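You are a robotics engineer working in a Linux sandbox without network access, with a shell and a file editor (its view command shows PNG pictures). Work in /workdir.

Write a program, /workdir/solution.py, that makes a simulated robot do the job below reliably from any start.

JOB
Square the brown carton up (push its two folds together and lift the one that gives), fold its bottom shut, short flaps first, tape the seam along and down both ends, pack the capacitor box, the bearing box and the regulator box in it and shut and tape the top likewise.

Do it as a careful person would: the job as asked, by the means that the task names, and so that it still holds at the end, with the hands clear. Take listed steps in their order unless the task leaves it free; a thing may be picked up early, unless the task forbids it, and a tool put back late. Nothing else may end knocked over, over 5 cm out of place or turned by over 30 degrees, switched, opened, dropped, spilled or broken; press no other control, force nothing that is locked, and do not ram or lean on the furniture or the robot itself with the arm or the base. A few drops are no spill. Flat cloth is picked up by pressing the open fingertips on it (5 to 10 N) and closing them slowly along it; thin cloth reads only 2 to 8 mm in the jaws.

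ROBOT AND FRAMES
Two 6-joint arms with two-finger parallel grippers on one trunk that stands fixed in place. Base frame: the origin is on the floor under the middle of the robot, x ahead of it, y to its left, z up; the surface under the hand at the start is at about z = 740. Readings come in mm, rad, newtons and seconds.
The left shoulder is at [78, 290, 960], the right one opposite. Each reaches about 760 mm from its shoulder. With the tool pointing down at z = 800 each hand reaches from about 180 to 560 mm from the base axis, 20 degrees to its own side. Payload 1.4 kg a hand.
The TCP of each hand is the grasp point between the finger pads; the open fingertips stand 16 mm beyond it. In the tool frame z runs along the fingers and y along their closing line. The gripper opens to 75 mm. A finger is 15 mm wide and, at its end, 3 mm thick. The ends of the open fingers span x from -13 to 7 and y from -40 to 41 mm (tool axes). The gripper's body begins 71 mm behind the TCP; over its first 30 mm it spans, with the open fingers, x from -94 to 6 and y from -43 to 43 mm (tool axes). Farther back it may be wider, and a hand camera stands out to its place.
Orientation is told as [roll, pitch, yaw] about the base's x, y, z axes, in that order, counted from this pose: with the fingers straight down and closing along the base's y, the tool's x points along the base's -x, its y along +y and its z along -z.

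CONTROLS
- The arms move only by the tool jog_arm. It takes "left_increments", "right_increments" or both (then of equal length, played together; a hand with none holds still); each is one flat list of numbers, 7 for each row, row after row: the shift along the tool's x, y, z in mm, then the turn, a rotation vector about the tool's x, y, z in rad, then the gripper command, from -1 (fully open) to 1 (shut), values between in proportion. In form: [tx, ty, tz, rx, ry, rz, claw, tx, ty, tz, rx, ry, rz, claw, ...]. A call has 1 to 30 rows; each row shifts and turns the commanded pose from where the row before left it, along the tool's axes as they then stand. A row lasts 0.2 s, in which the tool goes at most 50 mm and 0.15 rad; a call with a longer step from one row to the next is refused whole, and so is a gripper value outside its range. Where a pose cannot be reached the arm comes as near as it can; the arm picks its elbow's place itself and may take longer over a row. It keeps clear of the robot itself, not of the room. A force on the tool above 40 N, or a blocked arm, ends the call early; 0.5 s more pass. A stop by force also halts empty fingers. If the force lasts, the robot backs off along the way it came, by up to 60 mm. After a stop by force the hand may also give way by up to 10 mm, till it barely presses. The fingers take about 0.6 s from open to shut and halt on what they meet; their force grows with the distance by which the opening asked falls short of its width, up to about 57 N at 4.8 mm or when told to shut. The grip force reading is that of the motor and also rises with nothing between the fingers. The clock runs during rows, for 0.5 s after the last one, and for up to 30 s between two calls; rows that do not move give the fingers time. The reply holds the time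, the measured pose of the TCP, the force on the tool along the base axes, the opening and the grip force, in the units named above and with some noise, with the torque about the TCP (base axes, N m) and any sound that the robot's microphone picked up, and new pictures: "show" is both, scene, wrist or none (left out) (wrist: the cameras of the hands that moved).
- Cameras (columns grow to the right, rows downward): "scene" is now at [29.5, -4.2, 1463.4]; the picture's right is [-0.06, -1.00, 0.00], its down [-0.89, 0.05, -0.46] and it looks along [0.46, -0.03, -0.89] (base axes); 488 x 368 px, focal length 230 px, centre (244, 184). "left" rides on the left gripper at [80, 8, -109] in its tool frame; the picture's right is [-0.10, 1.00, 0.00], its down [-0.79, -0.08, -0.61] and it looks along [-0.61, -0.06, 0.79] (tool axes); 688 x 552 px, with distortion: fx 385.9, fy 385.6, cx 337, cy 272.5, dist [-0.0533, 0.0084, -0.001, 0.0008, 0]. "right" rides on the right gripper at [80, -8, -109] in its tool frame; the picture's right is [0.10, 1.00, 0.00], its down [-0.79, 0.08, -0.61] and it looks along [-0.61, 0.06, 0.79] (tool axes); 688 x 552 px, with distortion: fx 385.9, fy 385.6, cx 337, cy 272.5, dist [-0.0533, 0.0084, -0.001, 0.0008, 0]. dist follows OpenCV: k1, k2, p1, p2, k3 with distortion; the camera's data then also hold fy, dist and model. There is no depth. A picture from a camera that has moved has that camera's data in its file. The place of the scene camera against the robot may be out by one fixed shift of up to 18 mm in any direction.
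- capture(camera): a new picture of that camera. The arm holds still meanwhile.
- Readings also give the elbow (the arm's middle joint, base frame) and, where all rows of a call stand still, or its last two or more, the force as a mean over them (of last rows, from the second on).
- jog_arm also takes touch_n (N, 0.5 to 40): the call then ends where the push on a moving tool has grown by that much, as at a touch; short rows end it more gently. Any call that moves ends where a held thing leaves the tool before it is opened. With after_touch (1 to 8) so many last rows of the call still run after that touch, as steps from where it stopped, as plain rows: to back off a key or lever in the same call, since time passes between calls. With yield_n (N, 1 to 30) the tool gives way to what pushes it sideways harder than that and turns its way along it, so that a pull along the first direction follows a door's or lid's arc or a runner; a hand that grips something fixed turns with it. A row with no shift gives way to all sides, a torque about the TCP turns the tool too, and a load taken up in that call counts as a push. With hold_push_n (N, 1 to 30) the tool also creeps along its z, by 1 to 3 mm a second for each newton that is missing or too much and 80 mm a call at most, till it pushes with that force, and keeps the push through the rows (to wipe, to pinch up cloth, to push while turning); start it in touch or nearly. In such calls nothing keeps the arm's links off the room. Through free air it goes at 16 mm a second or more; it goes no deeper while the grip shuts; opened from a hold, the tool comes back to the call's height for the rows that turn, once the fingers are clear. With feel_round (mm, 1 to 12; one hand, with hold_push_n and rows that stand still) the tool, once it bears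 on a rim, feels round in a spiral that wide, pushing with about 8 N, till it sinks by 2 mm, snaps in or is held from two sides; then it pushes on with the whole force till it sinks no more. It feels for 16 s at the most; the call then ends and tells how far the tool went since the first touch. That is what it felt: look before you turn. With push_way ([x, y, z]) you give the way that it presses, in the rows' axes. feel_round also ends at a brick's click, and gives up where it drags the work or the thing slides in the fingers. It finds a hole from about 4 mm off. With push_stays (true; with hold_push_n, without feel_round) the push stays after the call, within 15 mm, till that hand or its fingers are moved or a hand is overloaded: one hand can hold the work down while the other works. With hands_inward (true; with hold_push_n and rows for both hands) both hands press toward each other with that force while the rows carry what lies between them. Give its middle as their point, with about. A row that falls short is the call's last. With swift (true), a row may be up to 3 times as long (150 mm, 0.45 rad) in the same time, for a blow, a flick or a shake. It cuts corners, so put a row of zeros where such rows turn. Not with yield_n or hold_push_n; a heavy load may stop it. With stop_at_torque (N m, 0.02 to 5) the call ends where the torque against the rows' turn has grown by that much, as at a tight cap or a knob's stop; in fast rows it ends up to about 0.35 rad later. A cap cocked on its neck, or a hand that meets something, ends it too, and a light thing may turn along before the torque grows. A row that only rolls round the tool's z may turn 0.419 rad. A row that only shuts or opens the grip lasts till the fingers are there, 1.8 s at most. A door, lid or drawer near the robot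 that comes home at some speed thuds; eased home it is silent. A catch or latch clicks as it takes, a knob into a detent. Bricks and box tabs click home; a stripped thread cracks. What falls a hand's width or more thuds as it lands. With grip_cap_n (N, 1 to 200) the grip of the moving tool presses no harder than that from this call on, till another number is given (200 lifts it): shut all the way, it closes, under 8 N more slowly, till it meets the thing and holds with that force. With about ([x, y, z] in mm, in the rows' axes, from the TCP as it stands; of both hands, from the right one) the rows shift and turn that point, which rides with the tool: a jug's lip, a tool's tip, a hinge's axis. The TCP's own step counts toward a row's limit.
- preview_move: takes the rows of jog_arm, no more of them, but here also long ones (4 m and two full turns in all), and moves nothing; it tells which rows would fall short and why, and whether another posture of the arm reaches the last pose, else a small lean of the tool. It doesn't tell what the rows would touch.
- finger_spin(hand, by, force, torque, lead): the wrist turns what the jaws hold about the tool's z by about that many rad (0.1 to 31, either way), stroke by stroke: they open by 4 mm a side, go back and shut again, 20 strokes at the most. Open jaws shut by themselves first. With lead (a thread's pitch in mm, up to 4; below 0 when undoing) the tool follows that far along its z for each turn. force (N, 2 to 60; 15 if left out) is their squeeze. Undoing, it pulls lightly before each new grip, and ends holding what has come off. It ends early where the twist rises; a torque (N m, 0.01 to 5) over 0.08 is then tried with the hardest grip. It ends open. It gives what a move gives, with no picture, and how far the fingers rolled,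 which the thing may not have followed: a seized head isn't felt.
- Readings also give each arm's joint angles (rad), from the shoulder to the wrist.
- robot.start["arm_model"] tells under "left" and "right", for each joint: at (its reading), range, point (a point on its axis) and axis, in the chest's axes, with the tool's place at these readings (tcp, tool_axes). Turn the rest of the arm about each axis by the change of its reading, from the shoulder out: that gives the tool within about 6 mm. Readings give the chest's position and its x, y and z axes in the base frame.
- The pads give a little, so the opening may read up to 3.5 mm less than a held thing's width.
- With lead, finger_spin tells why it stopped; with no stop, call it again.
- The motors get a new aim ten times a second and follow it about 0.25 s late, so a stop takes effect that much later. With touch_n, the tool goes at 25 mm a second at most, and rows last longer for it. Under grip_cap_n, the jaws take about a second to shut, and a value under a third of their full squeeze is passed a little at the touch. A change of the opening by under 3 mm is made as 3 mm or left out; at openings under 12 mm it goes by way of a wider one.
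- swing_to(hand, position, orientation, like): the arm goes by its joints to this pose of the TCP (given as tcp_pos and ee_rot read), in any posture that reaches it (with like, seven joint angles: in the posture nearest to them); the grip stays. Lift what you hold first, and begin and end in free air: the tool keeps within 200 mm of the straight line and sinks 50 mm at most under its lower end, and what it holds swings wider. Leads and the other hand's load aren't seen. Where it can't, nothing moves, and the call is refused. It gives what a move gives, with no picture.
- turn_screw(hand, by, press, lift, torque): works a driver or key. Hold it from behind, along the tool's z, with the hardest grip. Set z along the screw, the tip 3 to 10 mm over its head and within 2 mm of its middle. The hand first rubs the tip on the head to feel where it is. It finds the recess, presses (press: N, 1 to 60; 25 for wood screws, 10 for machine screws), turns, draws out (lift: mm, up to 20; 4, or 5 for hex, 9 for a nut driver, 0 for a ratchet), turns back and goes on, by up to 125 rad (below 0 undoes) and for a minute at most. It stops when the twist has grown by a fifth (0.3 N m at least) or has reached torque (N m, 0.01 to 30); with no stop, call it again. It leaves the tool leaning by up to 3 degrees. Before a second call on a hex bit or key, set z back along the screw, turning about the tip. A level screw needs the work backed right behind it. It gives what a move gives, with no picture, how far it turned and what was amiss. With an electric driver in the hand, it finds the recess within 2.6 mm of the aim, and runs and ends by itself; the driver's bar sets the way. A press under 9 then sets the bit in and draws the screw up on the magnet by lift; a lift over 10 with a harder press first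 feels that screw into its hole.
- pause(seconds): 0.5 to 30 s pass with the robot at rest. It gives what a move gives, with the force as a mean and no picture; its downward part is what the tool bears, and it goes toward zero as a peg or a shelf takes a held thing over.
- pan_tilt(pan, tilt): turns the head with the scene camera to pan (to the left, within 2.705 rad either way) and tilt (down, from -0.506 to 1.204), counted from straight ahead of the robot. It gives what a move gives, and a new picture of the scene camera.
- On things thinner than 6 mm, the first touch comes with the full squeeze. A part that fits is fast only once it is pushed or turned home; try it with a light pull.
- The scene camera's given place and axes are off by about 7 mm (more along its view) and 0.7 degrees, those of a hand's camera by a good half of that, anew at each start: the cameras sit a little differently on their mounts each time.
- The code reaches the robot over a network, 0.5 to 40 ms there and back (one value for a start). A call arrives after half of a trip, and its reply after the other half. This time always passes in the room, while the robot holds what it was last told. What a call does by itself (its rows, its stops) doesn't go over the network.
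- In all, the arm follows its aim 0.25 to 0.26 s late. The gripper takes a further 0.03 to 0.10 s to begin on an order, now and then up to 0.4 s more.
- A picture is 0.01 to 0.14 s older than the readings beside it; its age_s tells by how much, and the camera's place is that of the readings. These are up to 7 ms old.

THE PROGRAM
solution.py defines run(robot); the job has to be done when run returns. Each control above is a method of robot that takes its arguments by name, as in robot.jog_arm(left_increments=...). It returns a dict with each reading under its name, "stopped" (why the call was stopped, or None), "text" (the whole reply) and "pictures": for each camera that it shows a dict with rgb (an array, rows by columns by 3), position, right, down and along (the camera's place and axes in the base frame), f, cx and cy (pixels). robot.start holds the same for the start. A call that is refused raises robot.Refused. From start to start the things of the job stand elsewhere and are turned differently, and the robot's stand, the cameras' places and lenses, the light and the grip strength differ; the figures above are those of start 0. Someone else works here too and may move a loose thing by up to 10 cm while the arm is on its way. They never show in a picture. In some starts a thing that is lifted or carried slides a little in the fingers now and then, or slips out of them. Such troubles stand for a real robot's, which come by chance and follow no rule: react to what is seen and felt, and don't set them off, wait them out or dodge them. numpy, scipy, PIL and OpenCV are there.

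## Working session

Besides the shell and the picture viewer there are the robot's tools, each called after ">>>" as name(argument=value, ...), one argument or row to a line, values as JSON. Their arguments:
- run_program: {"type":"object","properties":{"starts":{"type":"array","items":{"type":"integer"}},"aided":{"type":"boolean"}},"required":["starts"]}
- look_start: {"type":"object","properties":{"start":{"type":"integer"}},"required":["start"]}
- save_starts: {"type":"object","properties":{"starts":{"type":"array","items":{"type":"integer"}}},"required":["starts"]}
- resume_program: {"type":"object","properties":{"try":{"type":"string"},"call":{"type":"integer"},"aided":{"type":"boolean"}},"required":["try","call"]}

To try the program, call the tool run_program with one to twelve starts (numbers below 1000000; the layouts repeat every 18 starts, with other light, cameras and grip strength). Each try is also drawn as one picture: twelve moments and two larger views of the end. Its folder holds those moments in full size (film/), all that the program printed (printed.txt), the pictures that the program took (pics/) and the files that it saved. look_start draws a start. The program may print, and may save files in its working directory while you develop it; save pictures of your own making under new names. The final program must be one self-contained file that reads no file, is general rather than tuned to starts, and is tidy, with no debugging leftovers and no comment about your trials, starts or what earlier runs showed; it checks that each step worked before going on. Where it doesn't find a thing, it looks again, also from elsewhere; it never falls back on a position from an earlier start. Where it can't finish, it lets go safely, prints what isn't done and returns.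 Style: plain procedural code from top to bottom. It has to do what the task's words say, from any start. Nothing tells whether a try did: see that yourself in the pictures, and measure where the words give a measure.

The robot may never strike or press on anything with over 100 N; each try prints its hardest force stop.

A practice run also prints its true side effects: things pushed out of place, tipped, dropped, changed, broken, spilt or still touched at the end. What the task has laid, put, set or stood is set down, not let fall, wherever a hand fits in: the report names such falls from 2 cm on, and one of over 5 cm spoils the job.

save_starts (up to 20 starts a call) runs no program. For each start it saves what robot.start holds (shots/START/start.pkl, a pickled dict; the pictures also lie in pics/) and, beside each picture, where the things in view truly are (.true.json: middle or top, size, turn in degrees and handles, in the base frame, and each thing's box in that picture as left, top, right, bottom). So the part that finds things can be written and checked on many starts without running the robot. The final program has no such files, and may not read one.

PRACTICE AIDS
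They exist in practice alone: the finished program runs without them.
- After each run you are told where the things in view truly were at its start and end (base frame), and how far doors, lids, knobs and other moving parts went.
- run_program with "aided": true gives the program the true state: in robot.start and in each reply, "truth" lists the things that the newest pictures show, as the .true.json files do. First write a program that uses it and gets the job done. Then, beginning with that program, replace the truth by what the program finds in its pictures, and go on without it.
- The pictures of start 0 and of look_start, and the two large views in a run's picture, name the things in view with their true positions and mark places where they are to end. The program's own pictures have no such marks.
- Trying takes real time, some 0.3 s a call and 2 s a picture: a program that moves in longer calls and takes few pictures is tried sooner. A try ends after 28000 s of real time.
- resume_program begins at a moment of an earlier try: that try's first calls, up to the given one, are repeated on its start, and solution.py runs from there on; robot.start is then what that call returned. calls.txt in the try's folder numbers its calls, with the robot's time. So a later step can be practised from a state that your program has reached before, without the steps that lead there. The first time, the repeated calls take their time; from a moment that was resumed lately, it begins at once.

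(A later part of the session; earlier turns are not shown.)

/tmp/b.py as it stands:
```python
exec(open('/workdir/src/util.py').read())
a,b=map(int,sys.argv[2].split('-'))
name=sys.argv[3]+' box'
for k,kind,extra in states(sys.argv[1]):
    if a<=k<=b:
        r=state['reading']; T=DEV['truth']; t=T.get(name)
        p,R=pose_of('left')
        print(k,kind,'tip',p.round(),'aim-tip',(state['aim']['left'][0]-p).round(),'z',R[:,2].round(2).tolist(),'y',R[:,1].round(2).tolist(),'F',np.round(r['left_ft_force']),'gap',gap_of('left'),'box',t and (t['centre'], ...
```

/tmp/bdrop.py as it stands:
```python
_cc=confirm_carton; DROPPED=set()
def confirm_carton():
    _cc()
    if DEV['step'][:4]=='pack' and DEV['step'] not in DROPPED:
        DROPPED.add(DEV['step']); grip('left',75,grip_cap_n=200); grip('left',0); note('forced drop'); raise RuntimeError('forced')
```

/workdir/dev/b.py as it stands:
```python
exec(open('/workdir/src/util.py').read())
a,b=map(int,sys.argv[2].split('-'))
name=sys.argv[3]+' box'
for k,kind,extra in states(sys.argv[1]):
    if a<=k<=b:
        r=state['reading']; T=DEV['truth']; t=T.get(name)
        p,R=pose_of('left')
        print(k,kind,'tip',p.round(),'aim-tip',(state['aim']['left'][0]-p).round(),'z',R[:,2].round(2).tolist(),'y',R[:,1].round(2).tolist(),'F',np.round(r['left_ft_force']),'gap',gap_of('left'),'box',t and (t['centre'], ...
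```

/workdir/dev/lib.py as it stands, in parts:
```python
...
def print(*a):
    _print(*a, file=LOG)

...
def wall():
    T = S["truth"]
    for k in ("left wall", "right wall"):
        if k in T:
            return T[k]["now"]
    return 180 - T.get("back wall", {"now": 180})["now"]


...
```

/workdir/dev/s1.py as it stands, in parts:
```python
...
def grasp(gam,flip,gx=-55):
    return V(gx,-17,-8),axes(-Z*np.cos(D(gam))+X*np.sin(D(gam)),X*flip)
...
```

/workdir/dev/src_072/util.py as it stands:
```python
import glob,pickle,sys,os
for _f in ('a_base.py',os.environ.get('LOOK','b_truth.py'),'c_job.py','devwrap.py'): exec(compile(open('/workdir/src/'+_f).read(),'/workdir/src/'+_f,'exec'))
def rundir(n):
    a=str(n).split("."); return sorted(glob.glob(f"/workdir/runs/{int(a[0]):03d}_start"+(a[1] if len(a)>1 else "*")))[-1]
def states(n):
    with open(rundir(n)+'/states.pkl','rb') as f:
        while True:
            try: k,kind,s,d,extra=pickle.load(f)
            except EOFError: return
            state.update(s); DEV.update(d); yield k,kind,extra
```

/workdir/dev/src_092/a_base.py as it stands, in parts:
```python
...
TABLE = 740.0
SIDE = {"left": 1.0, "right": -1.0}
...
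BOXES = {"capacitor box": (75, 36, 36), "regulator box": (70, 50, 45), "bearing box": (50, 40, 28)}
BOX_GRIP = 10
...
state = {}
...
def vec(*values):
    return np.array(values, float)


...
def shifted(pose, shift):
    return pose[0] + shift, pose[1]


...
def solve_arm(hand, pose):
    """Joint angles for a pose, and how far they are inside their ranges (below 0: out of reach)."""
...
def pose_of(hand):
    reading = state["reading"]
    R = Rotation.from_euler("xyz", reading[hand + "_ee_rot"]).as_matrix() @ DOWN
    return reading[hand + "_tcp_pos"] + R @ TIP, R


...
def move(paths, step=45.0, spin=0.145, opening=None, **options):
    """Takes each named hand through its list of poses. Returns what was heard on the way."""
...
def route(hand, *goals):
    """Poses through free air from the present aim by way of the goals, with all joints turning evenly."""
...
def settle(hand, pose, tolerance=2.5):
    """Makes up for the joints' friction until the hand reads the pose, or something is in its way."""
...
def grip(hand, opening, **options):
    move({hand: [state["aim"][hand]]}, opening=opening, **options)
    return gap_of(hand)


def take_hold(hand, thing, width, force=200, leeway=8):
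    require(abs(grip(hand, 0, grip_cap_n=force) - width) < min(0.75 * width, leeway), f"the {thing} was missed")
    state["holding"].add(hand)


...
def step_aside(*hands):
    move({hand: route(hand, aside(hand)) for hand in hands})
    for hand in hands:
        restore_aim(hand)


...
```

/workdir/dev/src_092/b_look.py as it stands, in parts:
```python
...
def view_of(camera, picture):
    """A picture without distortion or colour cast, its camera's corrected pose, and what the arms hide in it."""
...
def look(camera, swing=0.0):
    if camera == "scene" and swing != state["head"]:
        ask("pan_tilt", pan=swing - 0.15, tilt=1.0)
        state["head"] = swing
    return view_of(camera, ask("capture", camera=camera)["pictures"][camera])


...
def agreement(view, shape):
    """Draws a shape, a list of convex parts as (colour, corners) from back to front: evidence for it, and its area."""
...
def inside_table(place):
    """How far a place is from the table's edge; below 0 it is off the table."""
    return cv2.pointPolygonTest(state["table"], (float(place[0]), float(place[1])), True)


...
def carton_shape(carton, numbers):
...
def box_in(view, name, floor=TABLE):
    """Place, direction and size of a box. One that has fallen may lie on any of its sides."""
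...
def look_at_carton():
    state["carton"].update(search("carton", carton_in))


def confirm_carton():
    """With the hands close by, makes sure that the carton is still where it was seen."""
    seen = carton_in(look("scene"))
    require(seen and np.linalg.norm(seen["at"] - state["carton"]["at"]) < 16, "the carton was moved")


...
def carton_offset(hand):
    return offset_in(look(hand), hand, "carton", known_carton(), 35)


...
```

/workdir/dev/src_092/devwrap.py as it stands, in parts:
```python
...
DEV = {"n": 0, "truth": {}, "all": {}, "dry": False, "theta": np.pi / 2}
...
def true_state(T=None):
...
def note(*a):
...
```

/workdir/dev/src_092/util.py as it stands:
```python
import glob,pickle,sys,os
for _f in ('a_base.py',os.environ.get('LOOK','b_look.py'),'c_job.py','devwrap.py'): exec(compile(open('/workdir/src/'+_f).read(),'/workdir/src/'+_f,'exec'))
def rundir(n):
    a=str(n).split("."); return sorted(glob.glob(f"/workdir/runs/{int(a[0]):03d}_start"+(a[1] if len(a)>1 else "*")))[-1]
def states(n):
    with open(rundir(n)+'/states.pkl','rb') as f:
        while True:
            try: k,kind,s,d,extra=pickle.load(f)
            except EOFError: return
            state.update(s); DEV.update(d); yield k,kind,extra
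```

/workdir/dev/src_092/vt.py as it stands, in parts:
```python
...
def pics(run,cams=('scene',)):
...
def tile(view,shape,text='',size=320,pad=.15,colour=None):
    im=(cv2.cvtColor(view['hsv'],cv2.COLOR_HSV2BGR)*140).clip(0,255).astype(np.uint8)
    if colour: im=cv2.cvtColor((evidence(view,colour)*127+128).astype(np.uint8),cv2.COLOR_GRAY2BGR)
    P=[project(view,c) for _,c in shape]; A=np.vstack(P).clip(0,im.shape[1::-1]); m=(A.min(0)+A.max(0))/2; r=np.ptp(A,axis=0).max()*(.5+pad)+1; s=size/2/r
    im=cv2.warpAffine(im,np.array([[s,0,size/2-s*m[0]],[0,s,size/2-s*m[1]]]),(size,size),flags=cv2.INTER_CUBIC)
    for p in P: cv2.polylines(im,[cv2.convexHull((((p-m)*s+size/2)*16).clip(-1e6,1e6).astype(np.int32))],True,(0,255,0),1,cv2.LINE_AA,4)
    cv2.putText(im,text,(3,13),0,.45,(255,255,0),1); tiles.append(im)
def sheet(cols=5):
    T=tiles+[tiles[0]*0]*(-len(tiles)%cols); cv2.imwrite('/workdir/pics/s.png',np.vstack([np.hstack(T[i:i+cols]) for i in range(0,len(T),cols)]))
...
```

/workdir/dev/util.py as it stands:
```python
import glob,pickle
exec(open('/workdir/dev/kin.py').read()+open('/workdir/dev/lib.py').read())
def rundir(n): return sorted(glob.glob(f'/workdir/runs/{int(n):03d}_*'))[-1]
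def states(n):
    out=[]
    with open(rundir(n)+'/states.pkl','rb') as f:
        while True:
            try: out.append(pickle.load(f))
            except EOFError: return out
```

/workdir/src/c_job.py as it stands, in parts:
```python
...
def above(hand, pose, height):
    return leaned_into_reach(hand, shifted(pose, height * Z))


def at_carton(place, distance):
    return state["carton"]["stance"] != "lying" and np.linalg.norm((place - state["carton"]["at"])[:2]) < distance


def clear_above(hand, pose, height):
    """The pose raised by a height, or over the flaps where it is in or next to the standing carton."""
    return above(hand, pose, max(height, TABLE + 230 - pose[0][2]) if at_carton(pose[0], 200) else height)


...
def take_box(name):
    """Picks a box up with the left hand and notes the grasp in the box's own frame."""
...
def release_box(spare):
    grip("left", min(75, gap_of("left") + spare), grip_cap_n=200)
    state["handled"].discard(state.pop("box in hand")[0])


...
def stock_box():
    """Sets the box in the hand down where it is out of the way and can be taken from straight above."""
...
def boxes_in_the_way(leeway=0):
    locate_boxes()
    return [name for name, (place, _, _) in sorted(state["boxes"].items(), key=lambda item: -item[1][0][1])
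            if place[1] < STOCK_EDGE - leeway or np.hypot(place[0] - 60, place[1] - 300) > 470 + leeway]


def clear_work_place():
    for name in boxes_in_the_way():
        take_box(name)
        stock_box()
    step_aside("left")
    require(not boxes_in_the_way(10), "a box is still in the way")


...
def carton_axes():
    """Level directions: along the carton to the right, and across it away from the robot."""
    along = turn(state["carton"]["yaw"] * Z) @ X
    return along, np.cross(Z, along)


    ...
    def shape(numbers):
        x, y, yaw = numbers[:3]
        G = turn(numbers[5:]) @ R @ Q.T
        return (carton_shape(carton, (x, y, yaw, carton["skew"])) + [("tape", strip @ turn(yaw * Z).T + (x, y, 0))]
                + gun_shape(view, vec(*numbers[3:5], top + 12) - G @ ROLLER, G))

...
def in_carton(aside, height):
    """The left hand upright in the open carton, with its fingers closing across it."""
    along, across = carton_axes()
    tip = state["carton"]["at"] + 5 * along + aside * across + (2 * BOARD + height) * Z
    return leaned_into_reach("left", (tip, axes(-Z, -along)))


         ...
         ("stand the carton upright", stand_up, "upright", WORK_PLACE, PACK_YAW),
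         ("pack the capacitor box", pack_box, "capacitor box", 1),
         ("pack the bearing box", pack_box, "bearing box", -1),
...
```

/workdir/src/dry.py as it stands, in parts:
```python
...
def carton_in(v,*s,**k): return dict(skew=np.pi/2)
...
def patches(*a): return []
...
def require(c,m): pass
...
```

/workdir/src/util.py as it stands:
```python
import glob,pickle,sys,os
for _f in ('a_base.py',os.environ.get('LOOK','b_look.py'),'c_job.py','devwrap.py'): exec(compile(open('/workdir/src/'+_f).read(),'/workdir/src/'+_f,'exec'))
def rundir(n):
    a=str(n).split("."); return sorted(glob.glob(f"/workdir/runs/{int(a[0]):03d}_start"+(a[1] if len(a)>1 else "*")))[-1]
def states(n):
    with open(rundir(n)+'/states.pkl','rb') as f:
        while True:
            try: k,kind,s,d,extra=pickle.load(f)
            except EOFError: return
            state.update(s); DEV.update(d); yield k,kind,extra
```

View /workdir/runs/093_start65/c0035_left.png

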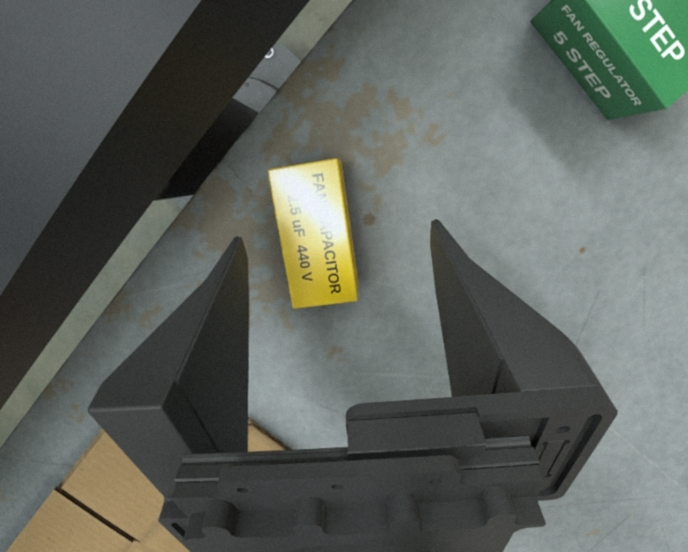

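```bash
cd /workdir/src; ../l 093.65 | grep share; ../l 093.71 | sed -n '/== stand the carton upr/,/== pack/p' | cut -c1-150; ../l 093.73 | sed -n '/== stand the carton upr/,/== pack/p' | cut -c1-150; cat > /tmp/v9.py <<'E'
exec(open('/workdir/src/vt.py').read())
for k,c,p in pics('93.65',('left',)):
    if k==35:
        DEV['dry']=True; v=view_of(c,p); print(inside_table((232,101)),state['table'].reshape(-1,2).tolist(),patches(v,'capacitor box',758,500), v['hsv'][200:215:5,310], v['hsv'][100,500])
for run,ks in (('93.71',(246,248)),('93.73',(311,313))):
    for k,c,p in pics(run):
        if k in ks:
            DEV['dry']=True; v=view_of(c,p); r=carton_in(v); print(run,k,r,true_state(),state['carton']['at'])
            tile(v,carton_shape(state['carton'],(*r['at'][:2],r['yaw'],r['skew'])),f'{run} {k}',380)
sheet(4)
E
python3 /tmp/v9.py
```

```text
 35 share capacitor box 0.12 | w=2 [343 -218 746] yaw -88
 47 share capacitor box 0.08 | w=2 [343 -218 746] yaw -88
 59 share capacitor box 0.12 | w=2 [343 -218 746] yaw -88
 245 == stand the carton upright t=391 real=440 | w=87 [442 -70 818] yaw -86
 v carton 248 [28 -9 -2 3]
 248 !! the carton was moved | w=87 bb=90 bf=90 bl=96 br=90 [442 -70 818] yaw -86
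 v carton 260 [14 -1 0 -0]
 264 tipped | w=87 bl=95 tf=5 [358 -13 794] yaw -86
 268 == pack the capacitor box t=432 real=465 | w=87 bl=95 [358 -13 792] yaw -86
 310 == stand the carton upright t=470 real=497 | w=87 [455 -79 818] yaw -85
 v carton 313 [-1 -13 0 5]
 313 !! the carton was moved | w=87 bb=90 bf=90 bl=91 br=96 [455 -79 818] yaw -85
 329 tipped | w=87 br=95 tf=2 [368 -30 798] yaw -80 tilt [2 87 -2]
 333 == pack the capacitor box t=512 real=520 | w=87 [369 -30 792] yaw -79
32.0 [[710.0, 500.0], [200.0, 500.0], [200.0, -640.0], [210.0, -690.0], [220.0, -720.0], [250.0, -780.0], [270.0, -790.0], [300.0, -790.0], [710.0, -780.0]] [array([236.4,  78. , 758. ])] [[316.9   0.    1.5]
 [319.1   0.    1.5]
 [330.    0.    1.5]] [121.6   0.    0.8]
93.71 246 {'at': array([445.3, -73.2, 740. ]), 'yaw': np.float64(-1.4719556820247313), 'skew': np.float64(1.6090973371116613)} {'at': array([442. , -73.4, 740. ]), 'yaw': np.float64(-1.4926880306395576), 'skew': np.float64(1.616174887346749)} [397.6 -73.3 740. ]
93.71 248 {'at': array([469.9, -82.6, 740. ]), 'yaw': np.float64(-1.5281005099033542), 'skew': np.float64(1.6646504709191177)} {'at': array([442.1, -73.1, 740. ]), 'yaw': np.float64(-1.49335859109881), 'skew': np.float64(1.616174887346749)} [445.3 -73.2 740. ]
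93.73 311 {'at': array([453.1, -77.4, 740. ]), 'yaw': np.float64(-1.475945799552954), 'skew': np.float64(1.5943003448168271)} {'at': array([455.2, -82.1, 740. ]), 'yaw': np.float64(-1.4765841350993467), 'skew': np.float64(1.616174887346749)} [406.1 -78.  740. ]
93.73 313 {'at': array([454.3, -95.5, 740. ]), 'yaw': np.float64(-1.4736607880691794), 'skew': np.float64(1.7117908941324569)} {'at': array([455.4, -82.1, 740. ]), 'yaw': np.float64(-1.4772061692860725), 'skew': np.float64(1.616174887346749)} [453.1 -77.4 740. ]
```

View /workdir/pics/s.png

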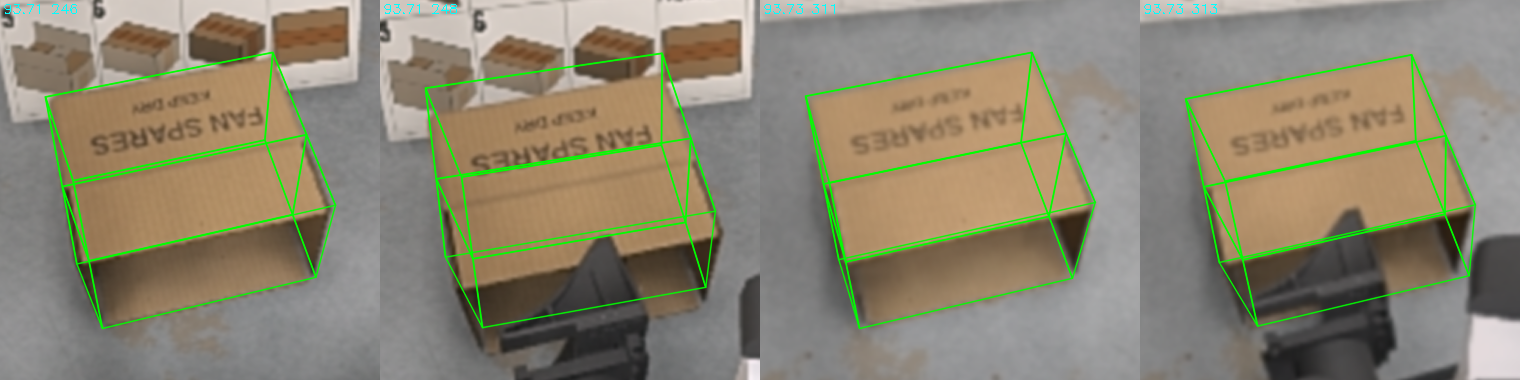

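```bash
cd /workdir/src; ./sub b_look.py <<'E'
            "centre": zoom * (K[:2, 2] + 0.5) - 0.5, "hidden": np.zeros(rgb.shape[:2], np.uint8), "evidence": {}}
===>
            "centre": zoom * (K[:2, 2] + 0.5) - 0.5, "hidden": np.zeros(rgb.shape[:2], np.uint8),
            "glare": rgb.max(2) > 240, "evidence": {}}
=====
        against = np.where(view["hidden"] | (value < 0.2), 0.05, np.where(saturation > 0.33, 0.5, 1))
===>
        unclear = view["hidden"] | (value < 0.2) | (view["glare"] & (value > 1.15) & (colour in BOXES))
        against = np.where(unclear, 0.05, np.where(saturation > 0.33, 0.5, 1))
=====
def known_carton():
    carton = state["carton"]
===>
def known_carton(**changes):
    carton = dict(state["carton"], **changes)
E
cat > /tmp/v9.py <<'E'
exec(open('/workdir/src/vt.py').read())
run=sys.argv[1]
if run=='93.65':
  for k,c,p in pics('93.65',('left',)):
    if k in(35,47):
        v=view_of(c,p); DEV['dry']=False; print(box_in(v,'capacitor box'))
  sys.exit()
G=[];M=[]
for k,c,p in pics(run):
    if k<14 or 'at' not in state['carton']: continue
    if min(np.linalg.norm((pose_of(h)[0]-state['carton']['at'])[:2]) for h in SIDE)>200: continue
    DEV['dry']=True; v=view_of(c,p); r=carton_in(v); T=true_state()
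    if not T or not r: continue
    (b,a),(n,_)=agreement(v,known_carton()),agreement(v,known_carton(**r))
    d=np.linalg.norm(r['at']-state['carton']['at'])
    m=[(n-agreement(v,known_carton(at=state['carton']['at']+30*u))[0])/a for u in (X,-X,Y,-Y)]
    M+=m
    if d>11: print(run,k,DEV['step'],'d %.0f true %.0f gain %.3f'%(d,np.linalg.norm(T['at']-state['carton']['at']),(n-b)/a),np.round(m,2).tolist())
print(run,np.percentile(M,(0,5,10,25,50)).round(2).tolist())
E
for r in 65 71 73 74 70; do python3 /tmp/v9.py 93.$r > /tmp/o$r.txt 2>&1 & done; wait; cat /tmp/o{65,71,73,74,70}.txt; nproc
```

```text
  35 share capacitor box 0.29 | w=2  [ 343. -218.  746.] yaw -88
  v capacitor box 35 f386 [ -5. -16.   2.] (75, 36, 36)
(array([227.5,  85. , 740. ]), np.float64(2.495419668267036), (75, 36, 36))
  47 share capacitor box 0.32 | w=2  [ 343. -218.  746.] yaw -88
  v capacitor box 47 f386 [ -5. -16.   2.] (75, 36, 36)
(array([227. ,  84.8, 740. ]), np.float64(2.4988045327293014), (75, 36, 36))
93.71 69 fold the short flaps of the bottom d 34 true 29 gain 0.160 [0.2, 0.33, 0.34, 0.02]
93.71 164 tape the bottom d 16 true 16 gain 0.133 [0.07, 0.41, 0.14, 0.29]
93.71 199 tape the bottom d 40 true 5 gain 0.059 [0.12, 0.23, 0.15, 0.21]
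93.71 248 stand the carton upright d 26 true 3 gain 0.004 [0.01, 0.16, 0.23, 0.23]
93.71 260 stand the carton upright d 11 true 3 gain 0.004 [0.01, 0.16, 0.23, 0.23]
93.71 671 tape the top d 14 true 14 gain 0.118 [0.13, 0.44, 0.17, 0.32]
93.71 [0.01, 0.11, 0.13, 0.16, 0.19]
93.73 78 fold the short flaps of the bottom d 32 true 34 gain 0.159 [0.32, 0.3, 0.33, 0.03]
93.73 103 fold the short flaps of the bottom d 19 true 18 gain 0.086 [0.19, 0.31, 0.25, 0.08]
93.73 263 tape the bottom d 15 true 2 gain 0.029 [0.1, 0.17, 0.1, 0.18]
93.73 313 stand the carton upright d 18 true 5 gain 0.005 [0.13, 0.15, 0.25, 0.21]
93.73 [0.03, 0.12, 0.14, 0.16, 0.19]
93.74 79 fold the short flaps of the bottom d 34 true 37 gain 0.142 [0.28, 0.33, 0.31, 0.02]
93.74 109 fold the short flaps of the bottom d 13 true 9 gain 0.061 [0.07, 0.35, 0.2, 0.23]
93.74 206 tape the bottom d 18 true 7 gain 0.045 [0.09, 0.21, 0.09, 0.22]
93.74 430 tape the top d 12 true 7 gain 0.139 [0.13, 0.44, 0.12, 0.36]
93.74 [0.02, 0.12, 0.13, 0.16, 0.2]
93.70 78 fold the short flaps of the bottom d 33 true 36 gain 0.140 [0.24, 0.33, 0.3, 0.03]
93.70 172 tape the bottom d 16 true 14 gain 0.094 [0.31, 0.18, 0.33, 0.08]
93.70 182 tape the bottom d 11 true 10 gain 0.024 [0.16, 0.14, 0.09, 0.2]
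93.70 209 tape the bottom d 21 true 8 gain 0.043 [0.11, 0.2, 0.12, 0.2]
93.70 [0.03, 0.11, 0.12, 0.15, 0.19]
2
```

```bash
cd /workdir/src; ./sub b_look.py <<'E'
    seen = carton_in(look("scene"))
    require(seen and np.linalg.norm(seen["at"] - state["carton"]["at"]) < 16, "the carton was moved")
===>
    view = look("scene")
    seen = carton_in(view)
    require(seen, "the carton was moved")
    (here, area), (there, _) = agreement(view, known_carton()), agreement(view, known_carton(**seen))
    require(np.linalg.norm(seen["at"] - state["carton"]["at"]) < 16 or there - here < 0.05 * area, "the carton was moved")
E
./sub c_job.py <<'E'
            cost = abs(tilt) + 2 * abs(twist) - 5 * room + abs(solve_arm("left", pose)[0][5])
===>
            cost = abs(tilt) + 2 * abs(twist) + 1.5 * span - 5 * room + abs(solve_arm("left", pose)[0][5])
=====
    move({"left": route("left", clear_above("left", grasp[0], 100)) + [above("left", grasp[0], 55)]}, opening=75)
    seen = box_in(look("left"), name, expected[2])
===>
    move({"left": route("left", clear_above("left", grasp[0], 100)) + [above("left", grasp[0], 55)]}, opening=75)
    seen = box_in(look("left"), name)
    if not seen:
        move({"left": [clear_above("left", grasp[0], 150)]})
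        seen = box_in(look("left"), name)
=====
def lower_box(aside, level):
...
# ---------------------------------------------------------------- the job
===>
def lower_hand(aside, level, leeway):
    """Lowers the left fingertips to a level over the carton's floor, and tells whether they got there."""
    move({"left": [in_carton(aside, level + 45)]}, step=20)
    settle("left", in_carton(aside, level + 45))
    start = state["aim"]["left"]
    move({"left": [shifted(start, -47 * Z)]}, step=9)
    note("down", pose_of("left")[0] - in_carton(aside, level)[0])
    down = pose_of("left")[0][2] < in_carton(aside, level + leeway)[0][2]
    if not down:
        move({"left": [start]}, step=20)
    return down


def push_to_wall(side):
    """Goes down beside the box just packed and opens the fingers, so that it slides up to its wall."""
    grip("left", 0)
    require(any(lower_hand(-aside * side, 11, 10) for aside in (16, 25, 8, 33)), "the fingers find no room in the carton")
    for opening, aside in ((20, -8), (38, 0), (52, 3)):
        move({"left": [in_carton(aside * side, 12)]}, step=4, opening=opening)
    note("spread")
    grip("left", 40)


def pack_box(name, side):
    """Sets a box down on the carton's floor: toward the far (side 1) or the near (-1) wall, or between the others."""
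    look_at_carton()
    if name in boxes_in_the_way(10):
        clear_work_place()
    take_box(name)
    level = state["box in hand"][2][2]
    over = in_carton(0, level + 200)
    move({"left": route("left", above("left", shifted(over, -175 * carton_axes()[0]), 5), over)})
    confirm_carton()
    move({"left": [in_carton(0, level + 165)]})
    state["carton"]["at"] = state["carton"]["at"] + carton_offset("left")[0] * (1, 1, 0)
    move({"left": [in_carton(0, level + 130), in_carton(8 * side, level + 90)]}, step=20)
    require(any(lower_hand(aside, level, 15) for aside in ([15 * side, 22 * side] if side else [3, 10, -4, 16, -10])),
            f"the {name} finds no room in the carton")
    release_box(18 if side else 9)
    move({"left": [shifted(state["aim"]["left"], 40 * Z)]}, step=15)
    if side:
        push_to_wall(side)
    move({"left": [in_carton(0, 70), in_carton(0, 130), over]}, step=25)
    seen = patches(look("left"), name, TABLE + level, 300)
    step_aside("left")
    require(any(at_carton(place, 90) for place in seen), f"the {name} is not in the carton")
    state["packed"].append(name)


# ---------------------------------------------------------------- the job
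E
./sub b_look.py <<'E'
def box_in(view, name, floor=TABLE):
===>
def box_in(view, name):
=====
    guesses = [(*place[:2], yaw, floor) for place in patches(view, name, floor + c / 2, 500)
===>
    guesses = [(*place[:2], yaw, TABLE) for place in patches(view, name, TABLE + c / 2, 500)
=====
    return (vec(*numbers[:2], floor), numbers[2], size)
===>
    return (vec(*numbers[:2], TABLE), numbers[2], size)
E
grep -n "def release_box" -A4 c_job.py; grep -n '"handled"' *.py | cut -c1-140
```

```text
86:def release_box(spare):
87-    grip("left", min(75, gap_of("left") + spare), grip_cap_n=200)
88-    state["handled"].discard(state.pop("box in hand")[0])
89-
90-
b_look.py:278:    sizes = [(a, b, c)] + [(a, c, b), (b, c, a)] * (name in state["handled"])
c_job.py:81:    state["handled"].add(name)
c_job.py:88:    state["handled"].discard(state.pop("box in hand")[0])
```

```bash
cd /workdir/src; ./sub c_job.py <<'E'
    state["handled"].discard(state.pop("box in hand")[0])
===>
    name, size, _, _ = state.pop("box in hand")
    if size == BOXES[name]:
        state["maybe fallen"].discard(name)
=====
    state["handled"].add(name)
===>
    state["maybe fallen"].add(name)
=====
    move({"left": route("left", above("left", pose, 70)) + [shifted(pose, 25 * Z), shifted(pose, 10 * Z), pose]})
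===>
    if at_carton(pose_of("left")[0], 200):
        step_aside("left")
    move({"left": route("left", above("left", pose, 70)) + [shifted(pose, 25 * Z), shifted(pose, 10 * Z), pose]})
=====
def boxes_in_the_way(leeway=0):
===>
def boxes_in_the_way(leeway):
=====
def clear_work_place():
    for name in boxes_in_the_way():
===>
def clear_work_place(leeway=0):
    """Moves the boxes to the left of the work, where they can be taken from straight above."""
    for name in boxes_in_the_way(leeway):
=====
    require(not boxes_in_the_way(10), "a box is still in the way")
===>
    require(not boxes_in_the_way(leeway + 10), "a box is still in the way")
=====
    if name in boxes_in_the_way(10):
        clear_work_place()
===>
    clear_work_place(10)
=====
        move({"left": [above("left", pose_of("left"), TABLE + 230 - pose_of("left")[0][2])]})
        step_aside("left")
        stock_box()
===>
        move({"left": [clear_above("left", pose_of("left"), 50)]})
        stock_box()
=====
    state.update(head=None, mounts={}, white={}, packed=[], handled=set())
===>
    state.update({"head": None, "mounts": {}, "white": {}, "packed": [], "maybe fallen": set()})
=====
    """Sets the box in the hand down where it is out of the way and can be taken from straight above."""
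===>
    """Sets the box in the hand down at a free place, with its length pointing ahead."""
E
sed -i 's/state\["handled"\]/state["maybe fallen"]/' b_look.py; sed -i "s/^def states(n):/def states(n):\n    state.setdefault('maybe fallen',set())/" util.py; ./mk | tail -4;  EXTRA=/tmp/bdrop.py NODRY=1 ./mk 3 093.71 268
```

```text
fold the near long flap of the top/upr {'pole': (34, 378, 'left')}
tape the top/upr {'reach': (1, 440, 'right[ 0.1  0.5  2.8 -1.5  1.4 -0.8]'), 'pole': (-18, 417, 'right'), 'table': (-57, 431, 'right'), 'leaf': (-3, 443, 'gun'), 'arms': (6, 427, '(33, 49)')}
slide the carton back after the top/upr {'leaf': (24, 464, 'right')}
dry end 472 calls 836 s 
```

>>> resume_program(
  try="093_start71",
  call=268,
  aided=true,
)

```text
start 71: the program ran to its end; ended at 672 s after 199 calls; force stops 0; side effects: pk bearings is still touched; picture: runs/094_start71/film.png
truly, at the start (base frame, mm): brown carton middle [290.0, -25.0, 742.0], turned -90.0 degrees; capacitor box middle [392.0, 158.0, 758.0], turned -68.0 degrees; brown carton inside top [245.0, -25.0, 818.0], turned -90.0 degrees; bearing box middle [414.0, 297.0, 754.0], turned 44.0 degrees; regulator box middle [501.0, 176.0, 762.0], turned 169.0 degrees; brown carton left wall middle [290.0, 10.0, 748.0], turned to 2.0 degrees (shut 90.0, open 0.0); brown carton left bottom flap middle [205.0, 10.0, 748.0], turned to 0.0 degrees (shut 90.0, open 0.0); brown carton front bottom flap middle [201.0, -25.0, 742.0], turned to 0.0 degrees (shut 90.0, open 0.0); brown carton back wall middle [290.0, -175.0, 751.0], turned to 178.0 degrees (shut 90.0, open 0.0); brown carton left top flap middle [375.0, 10.0, 748.0], turned to 0.0 degrees (shut 90.0, open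 0.0); brown carton front top flap middle [379.0, -25.0, 742.0], turned to 0.0 degrees (shut 90.0, open 0.0); brown carton back bottom flap middle [201.0, -175.0, 751.0], turned to 0.0 degrees (shut 90.0, open 0.0); brown carton back top flap middle [379.0, -175.0, 751.0], turned to 0.0 degrees (shut 90.0, open 0.0); carton leaflet middle [669.0, -100.0, 873.0], turned -90.0 degrees
truly, at the end (base frame, mm): brown carton middle [452.0, 2.0, 792.0], turned -88.0 degrees; capacitor box middle [433.0, 4.0, 763.0], turned -88.0 degrees; bearing box middle [296.0, 392.0, 765.0], turned 160.0 degrees; regulator box middle [274.0, 279.0, 762.0], turned -178.0 degrees; brown carton left wall middle [372.0, 108.0, 792.0], turned to 87.4 degrees (shut 90.0, open 0.0); red tape gun middle [383.0, -548.0, 769.0], turned 28.0 degrees; brown carton left top flap middle [372.0, 108.0, 877.0], turned to 0.0 degrees (shut 90.0, open 0.0); brown carton left bottom flap middle [375.0, 70.0, 746.0], turned to 89.9 degrees (shut 90.0, open 0.0); brown carton back wall middle [299.0, -9.0, 792.0], turned to 92.6 degrees (shut 90.0, open 0.0); brown carton front bottom flap middle [414.0, 1.0, 742.0], turned to 90.0 degrees (shut 90.0, open 0.0); brown carton back top flap middle [300.0, -9.0, 881.0], turned to 0.7 degrees (shut 90.0, open 0.0); brown carton front top flap middle [453.0, 2.0, 881.0], turned to -1.4 degrees (shut 90.0, open 0.0)
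truly, parts that move: brown carton left wall turns from 90 (shut) to 0 (open) degrees: 2 at the start, 2 to 134.9 on the way, 87.4 at the end; brown carton left bottom flap turns from 90 (shut) to 0 (open) degrees: 0 at the start, 0 to 172 on the way, 89.9 at the end; brown carton front bottom flap turns from 90 (shut) to 0 (open) degrees: 0 at the start, -4.4 to 90.3 on the way, 90 at the end; brown carton back wall turns from 90 (shut) to 0 (open) degrees: 178 at the start, 45.1 to 178 on the way, 92.6 at the end; brown carton left top flap turns from 90 (shut) to 0 (open) degrees: 0 at the start, 0 to 0 on the way, 0 at the end; brown carton front top flap turns from 90 (shut) to 0 (open) degrees: 0 at the start, -6.3 to 5.3 on the way, -1.4 at the end; brown carton back bottom flap turns from 90 (shut) to 0 (open) degrees: 0 at the start, -6.4 to 90.3 on the way, 90.2 at the end; brown carton back top flap turns from 90 (shut) to 0 (open) degrees: 0 at the start, 0 to 7.1 on the way, 0.7 at the end
```

```bash
cd /workdir; ./l 094 | grep -v "unseen\|offset" | sed 's/| w=[^]]*] yaw -[0-9]*//' | cut -c1-170
```

```text
#### 094_start71
 268 == pack the capacitor box t=432 real=0 
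 276 held capacitor box [0 -1 0]
 281 forced drop  cap [-12 -28 2] -9/3
 281 !! forced  cap [-12 -28 2] -9/3
 292 share capacitor box 0.42  cap [-12 -28 2] -9/3
 v capacitor box 292 f503 [17 -1 -4] (75, 36, 36)
 v capacitor box 294 f386 [-1 -19 0] (75, 36, 36)
 ## 296 ['the left forearm leant on something, up to 7 N']
 ## 297 ['the left forearm leant on something, up to 6 N']
 297 held capacitor box [10 -1 0]
 ## 298 ['the left forearm leant on something, up to 4 N']
 309 held capacitor box [0 0 0]
 318 down [4.3 -5.2 7.3]  cap [-7 -26 -21] 1/1
 325 down [3 -5.1 12.5]  cap [-5 -28 -11] 0/3
 329 down [3.3 -7.1 10.9]  cap [-6 -28 -11] 0/3
 333 down [0.8 -0.2 26.5]  cap [-6 -29 -11] 0/3
 337 down [3.1 -5.8 11.8]  cap [-6 -28 -11] 0/3
 338 !! the fingers find no room in the carton  cap [-6 -28 -11] 0/3
 v capacitor box 351 f386 [-1 -16 -1] (75, 36, 36)
 ## 353 ['the left forearm leant on something, up to 5 N']
 ## 354 ['the left forearm leant on something, up to 5 N']
 354 held capacitor box [9 1 0]
 ## 355 ['the left forearm leant on something, up to 4 N']
 365 held capacitor box [0 -1 0]
 ## 374 ['the left forearm leant on something, up to 4 N']
 374 down [1.3 -2.2 5.8]  cap [-8 -26 -14] 4/0
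 380 down [3.9 -6.7 11.1]  cap [-8 -28 -14] 4/3
 384 down [3.6 -5.1 11.7]  cap [-8 -28 -14] 4/3
 388 down [2.8 -4.5 8.8]  cap [-8 -28 -14] 5/3
 391 spread  cap [-8 -28 -45] 4/3
 395 == pack the bearing box t=590 real=111  cap [-8 -28 -46] 4/3
 404 held bearing box [1 -1 0]
 ## 408 ['heard: thud']
 409 forced drop  cap [-9 -28 -45] 3/3 bea [-8 -34 0] -3/0
 409 !! forced  cap [-9 -28 -45] 3/3 bea [-8 -34 0] -3/0
 420 share bearing box 0.02  cap [-9 -28 -45] 3/3 bea [-8 -34 -0] -3/0
 421 share bearing box 0.02  cap [-9 -28 -45] 3/3 bea [-8 -34 -0] -3/0
 423 share bearing box 0.02  cap [-9 -28 -45] 3/3 bea [-8 -34 -0] -3/0
 425 share bearing box 0.03  cap [-9 -28 -45] 3/3 bea [-8 -34 -0] -3/0
 427 share bearing box -0.09  cap [-9 -28 -45] 3/3 bea [-8 -34 -0] -3/0
 429 share bearing box 0  cap [-9 -28 -45] 3/3 bea [-8 -34 0] -3/0
 v bearing box 431 f386 [19 -12 -2] (50, 40, 28)
 v bearing box 433 f386 [1 -18 -3] (50, 40, 28)
 ## 435 ['the left forearm leant on something, up to 8 N']
 ## 436 ['the left forearm leant on something, up to 8 N']
 436 held bearing box [8 1 -1]
 ## 437 ['the left forearm leant on something, up to 7 N']
 v bearing box 444 f503 [5 6 64] (50, 40, 28)
 v bearing box 446 f386 [7 24 89] (50, 40, 28)
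 449 !! the bearing box was missed  cap [-6 -29 -58] 0/3
 v bearing box 460 f503 [6 5 -14] (50, 40, 28)
 v bearing box 462 f503 [6 5 -15] (50, 40, 28)
 v bearing box 464 f386 [6 20 0] (50, 40, 28)
 467 !! the bearing box was missed  cap [-6 -29 -58] 0/3
require:319 < take_hold:297 < take_box:762 < pack_box:1514 < attempt:1588 RuntimeError('the bearing box was missed')
 467 failed  cap [-6 -29 -58] 0/3
```

```bash
cd /workdir/src; python3 /tmp/b.py 94.71 432-444 bearing | grep jog | sed 's/ est .*//; s/jog_arm //; s/aim-tip \[[^]]*\]//' | cut -c1-200
```

```text
432 tip [389. -18. 816.]  z [-0.01, 0.0, -1.0] y [1.0, -0.06, -0.01] F [-2.  1.  0.] gap 74.7 box ([378.0, -3.0, 759.0], -92.0, 2)
434 tip [380. -32. 768.]  z [0.02, -0.03, -1.0] y [1.0, -0.08, 0.02] F [ 1. -1.  2.] gap 51.8 box ([378.0, -3.0, 758.0], -92.0, 0)
435 tip [386. -39. 762.]  z [0.05, -0.06, -1.0] y [1.0, -0.07, 0.05] F [ 1. -3.  4.] gap 51.4 box ([381.0, -3.0, 758.0], -90.0, 0)
436 tip [387. -39. 761.]  z [0.06, -0.07, -1.0] y [1.0, -0.08, 0.06] F [-2.  1.  2.] gap 41.2 box ([386.0, -2.0, 758.0], -82.0, 0)
437 tip [387. -41. 967.]  z [0.14, -0.17, -0.97] y [0.99, -0.07, 0.15] F [ 3. -2. -0.] gap 39.6 box ([389.0, -24.0, 937.0], -111.0, 74)
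438 tip [318. 396. 999.]  z [0.26, 0.09, -0.96] y [-0.33, 0.94, 0.0] F [ 2. -0.  0.] gap 39.6 box ([317.0, 387.0, 975.0], 33.0, 79)
439 tip [299. 402. 781.]  z [-0.0, -0.01, -1.0] y [-0.0, 1.0, -0.0] F [ 0. -0. 15.] gap 40.2 box ([294.0, 396.0, 768.0], 1.0, 68)
440 tip [300. 402. 762.]  z [-0.0, -0.0, -1.0] y [-0.0, 1.0, -0.0] F [-0.  0.  0.] gap 62.2 box ([284.0, 395.0, 765.0], 1.0, 90)
441 tip [296. 401. 836.]  z [-0.01, -0.01, -1.0] y [0.0, 1.0, -0.01] F [ 0. -1. -2.] gap 62.2 box ([284.0, 395.0, 765.0], 1.0, 90)
442 tip [320. 397. 997.]  z [0.27, 0.09, -0.96] y [-0.33, 0.94, 0.0] F [-1. -1. -2.] gap 62.2 box ([284.0, 395.0, 765.0], 1.0, 90)
```

```bash
cd /workdir/src; ./sub c_job.py <<'E'
    take_hold("left", name, span, BOX_GRIP)
    note("held", name)
    place, yaw, size = state["boxes"].pop(name)
    state["maybe fallen"].add(name)
===>
    state["maybe fallen"].add(name)
    take_hold("left", name, span, BOX_GRIP, leeway=14)
    note("held", name)
    place, yaw, size = state["boxes"].pop(name)
=====
def lower_hand(aside, level, leeway):
===>
def lower_hand(aside, level):
=====
level + leeway)[0][2]
===>
level + 16)[0][2]
=====
lower_hand(-aside * side, 11, 10)
===>
lower_hand(-aside * side, 4)
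=====
lower_hand(aside, level, 15)
===>
lower_hand(aside, level)
E
./mk | tail -1
```

```text
dry end 472 calls 836 s 
```

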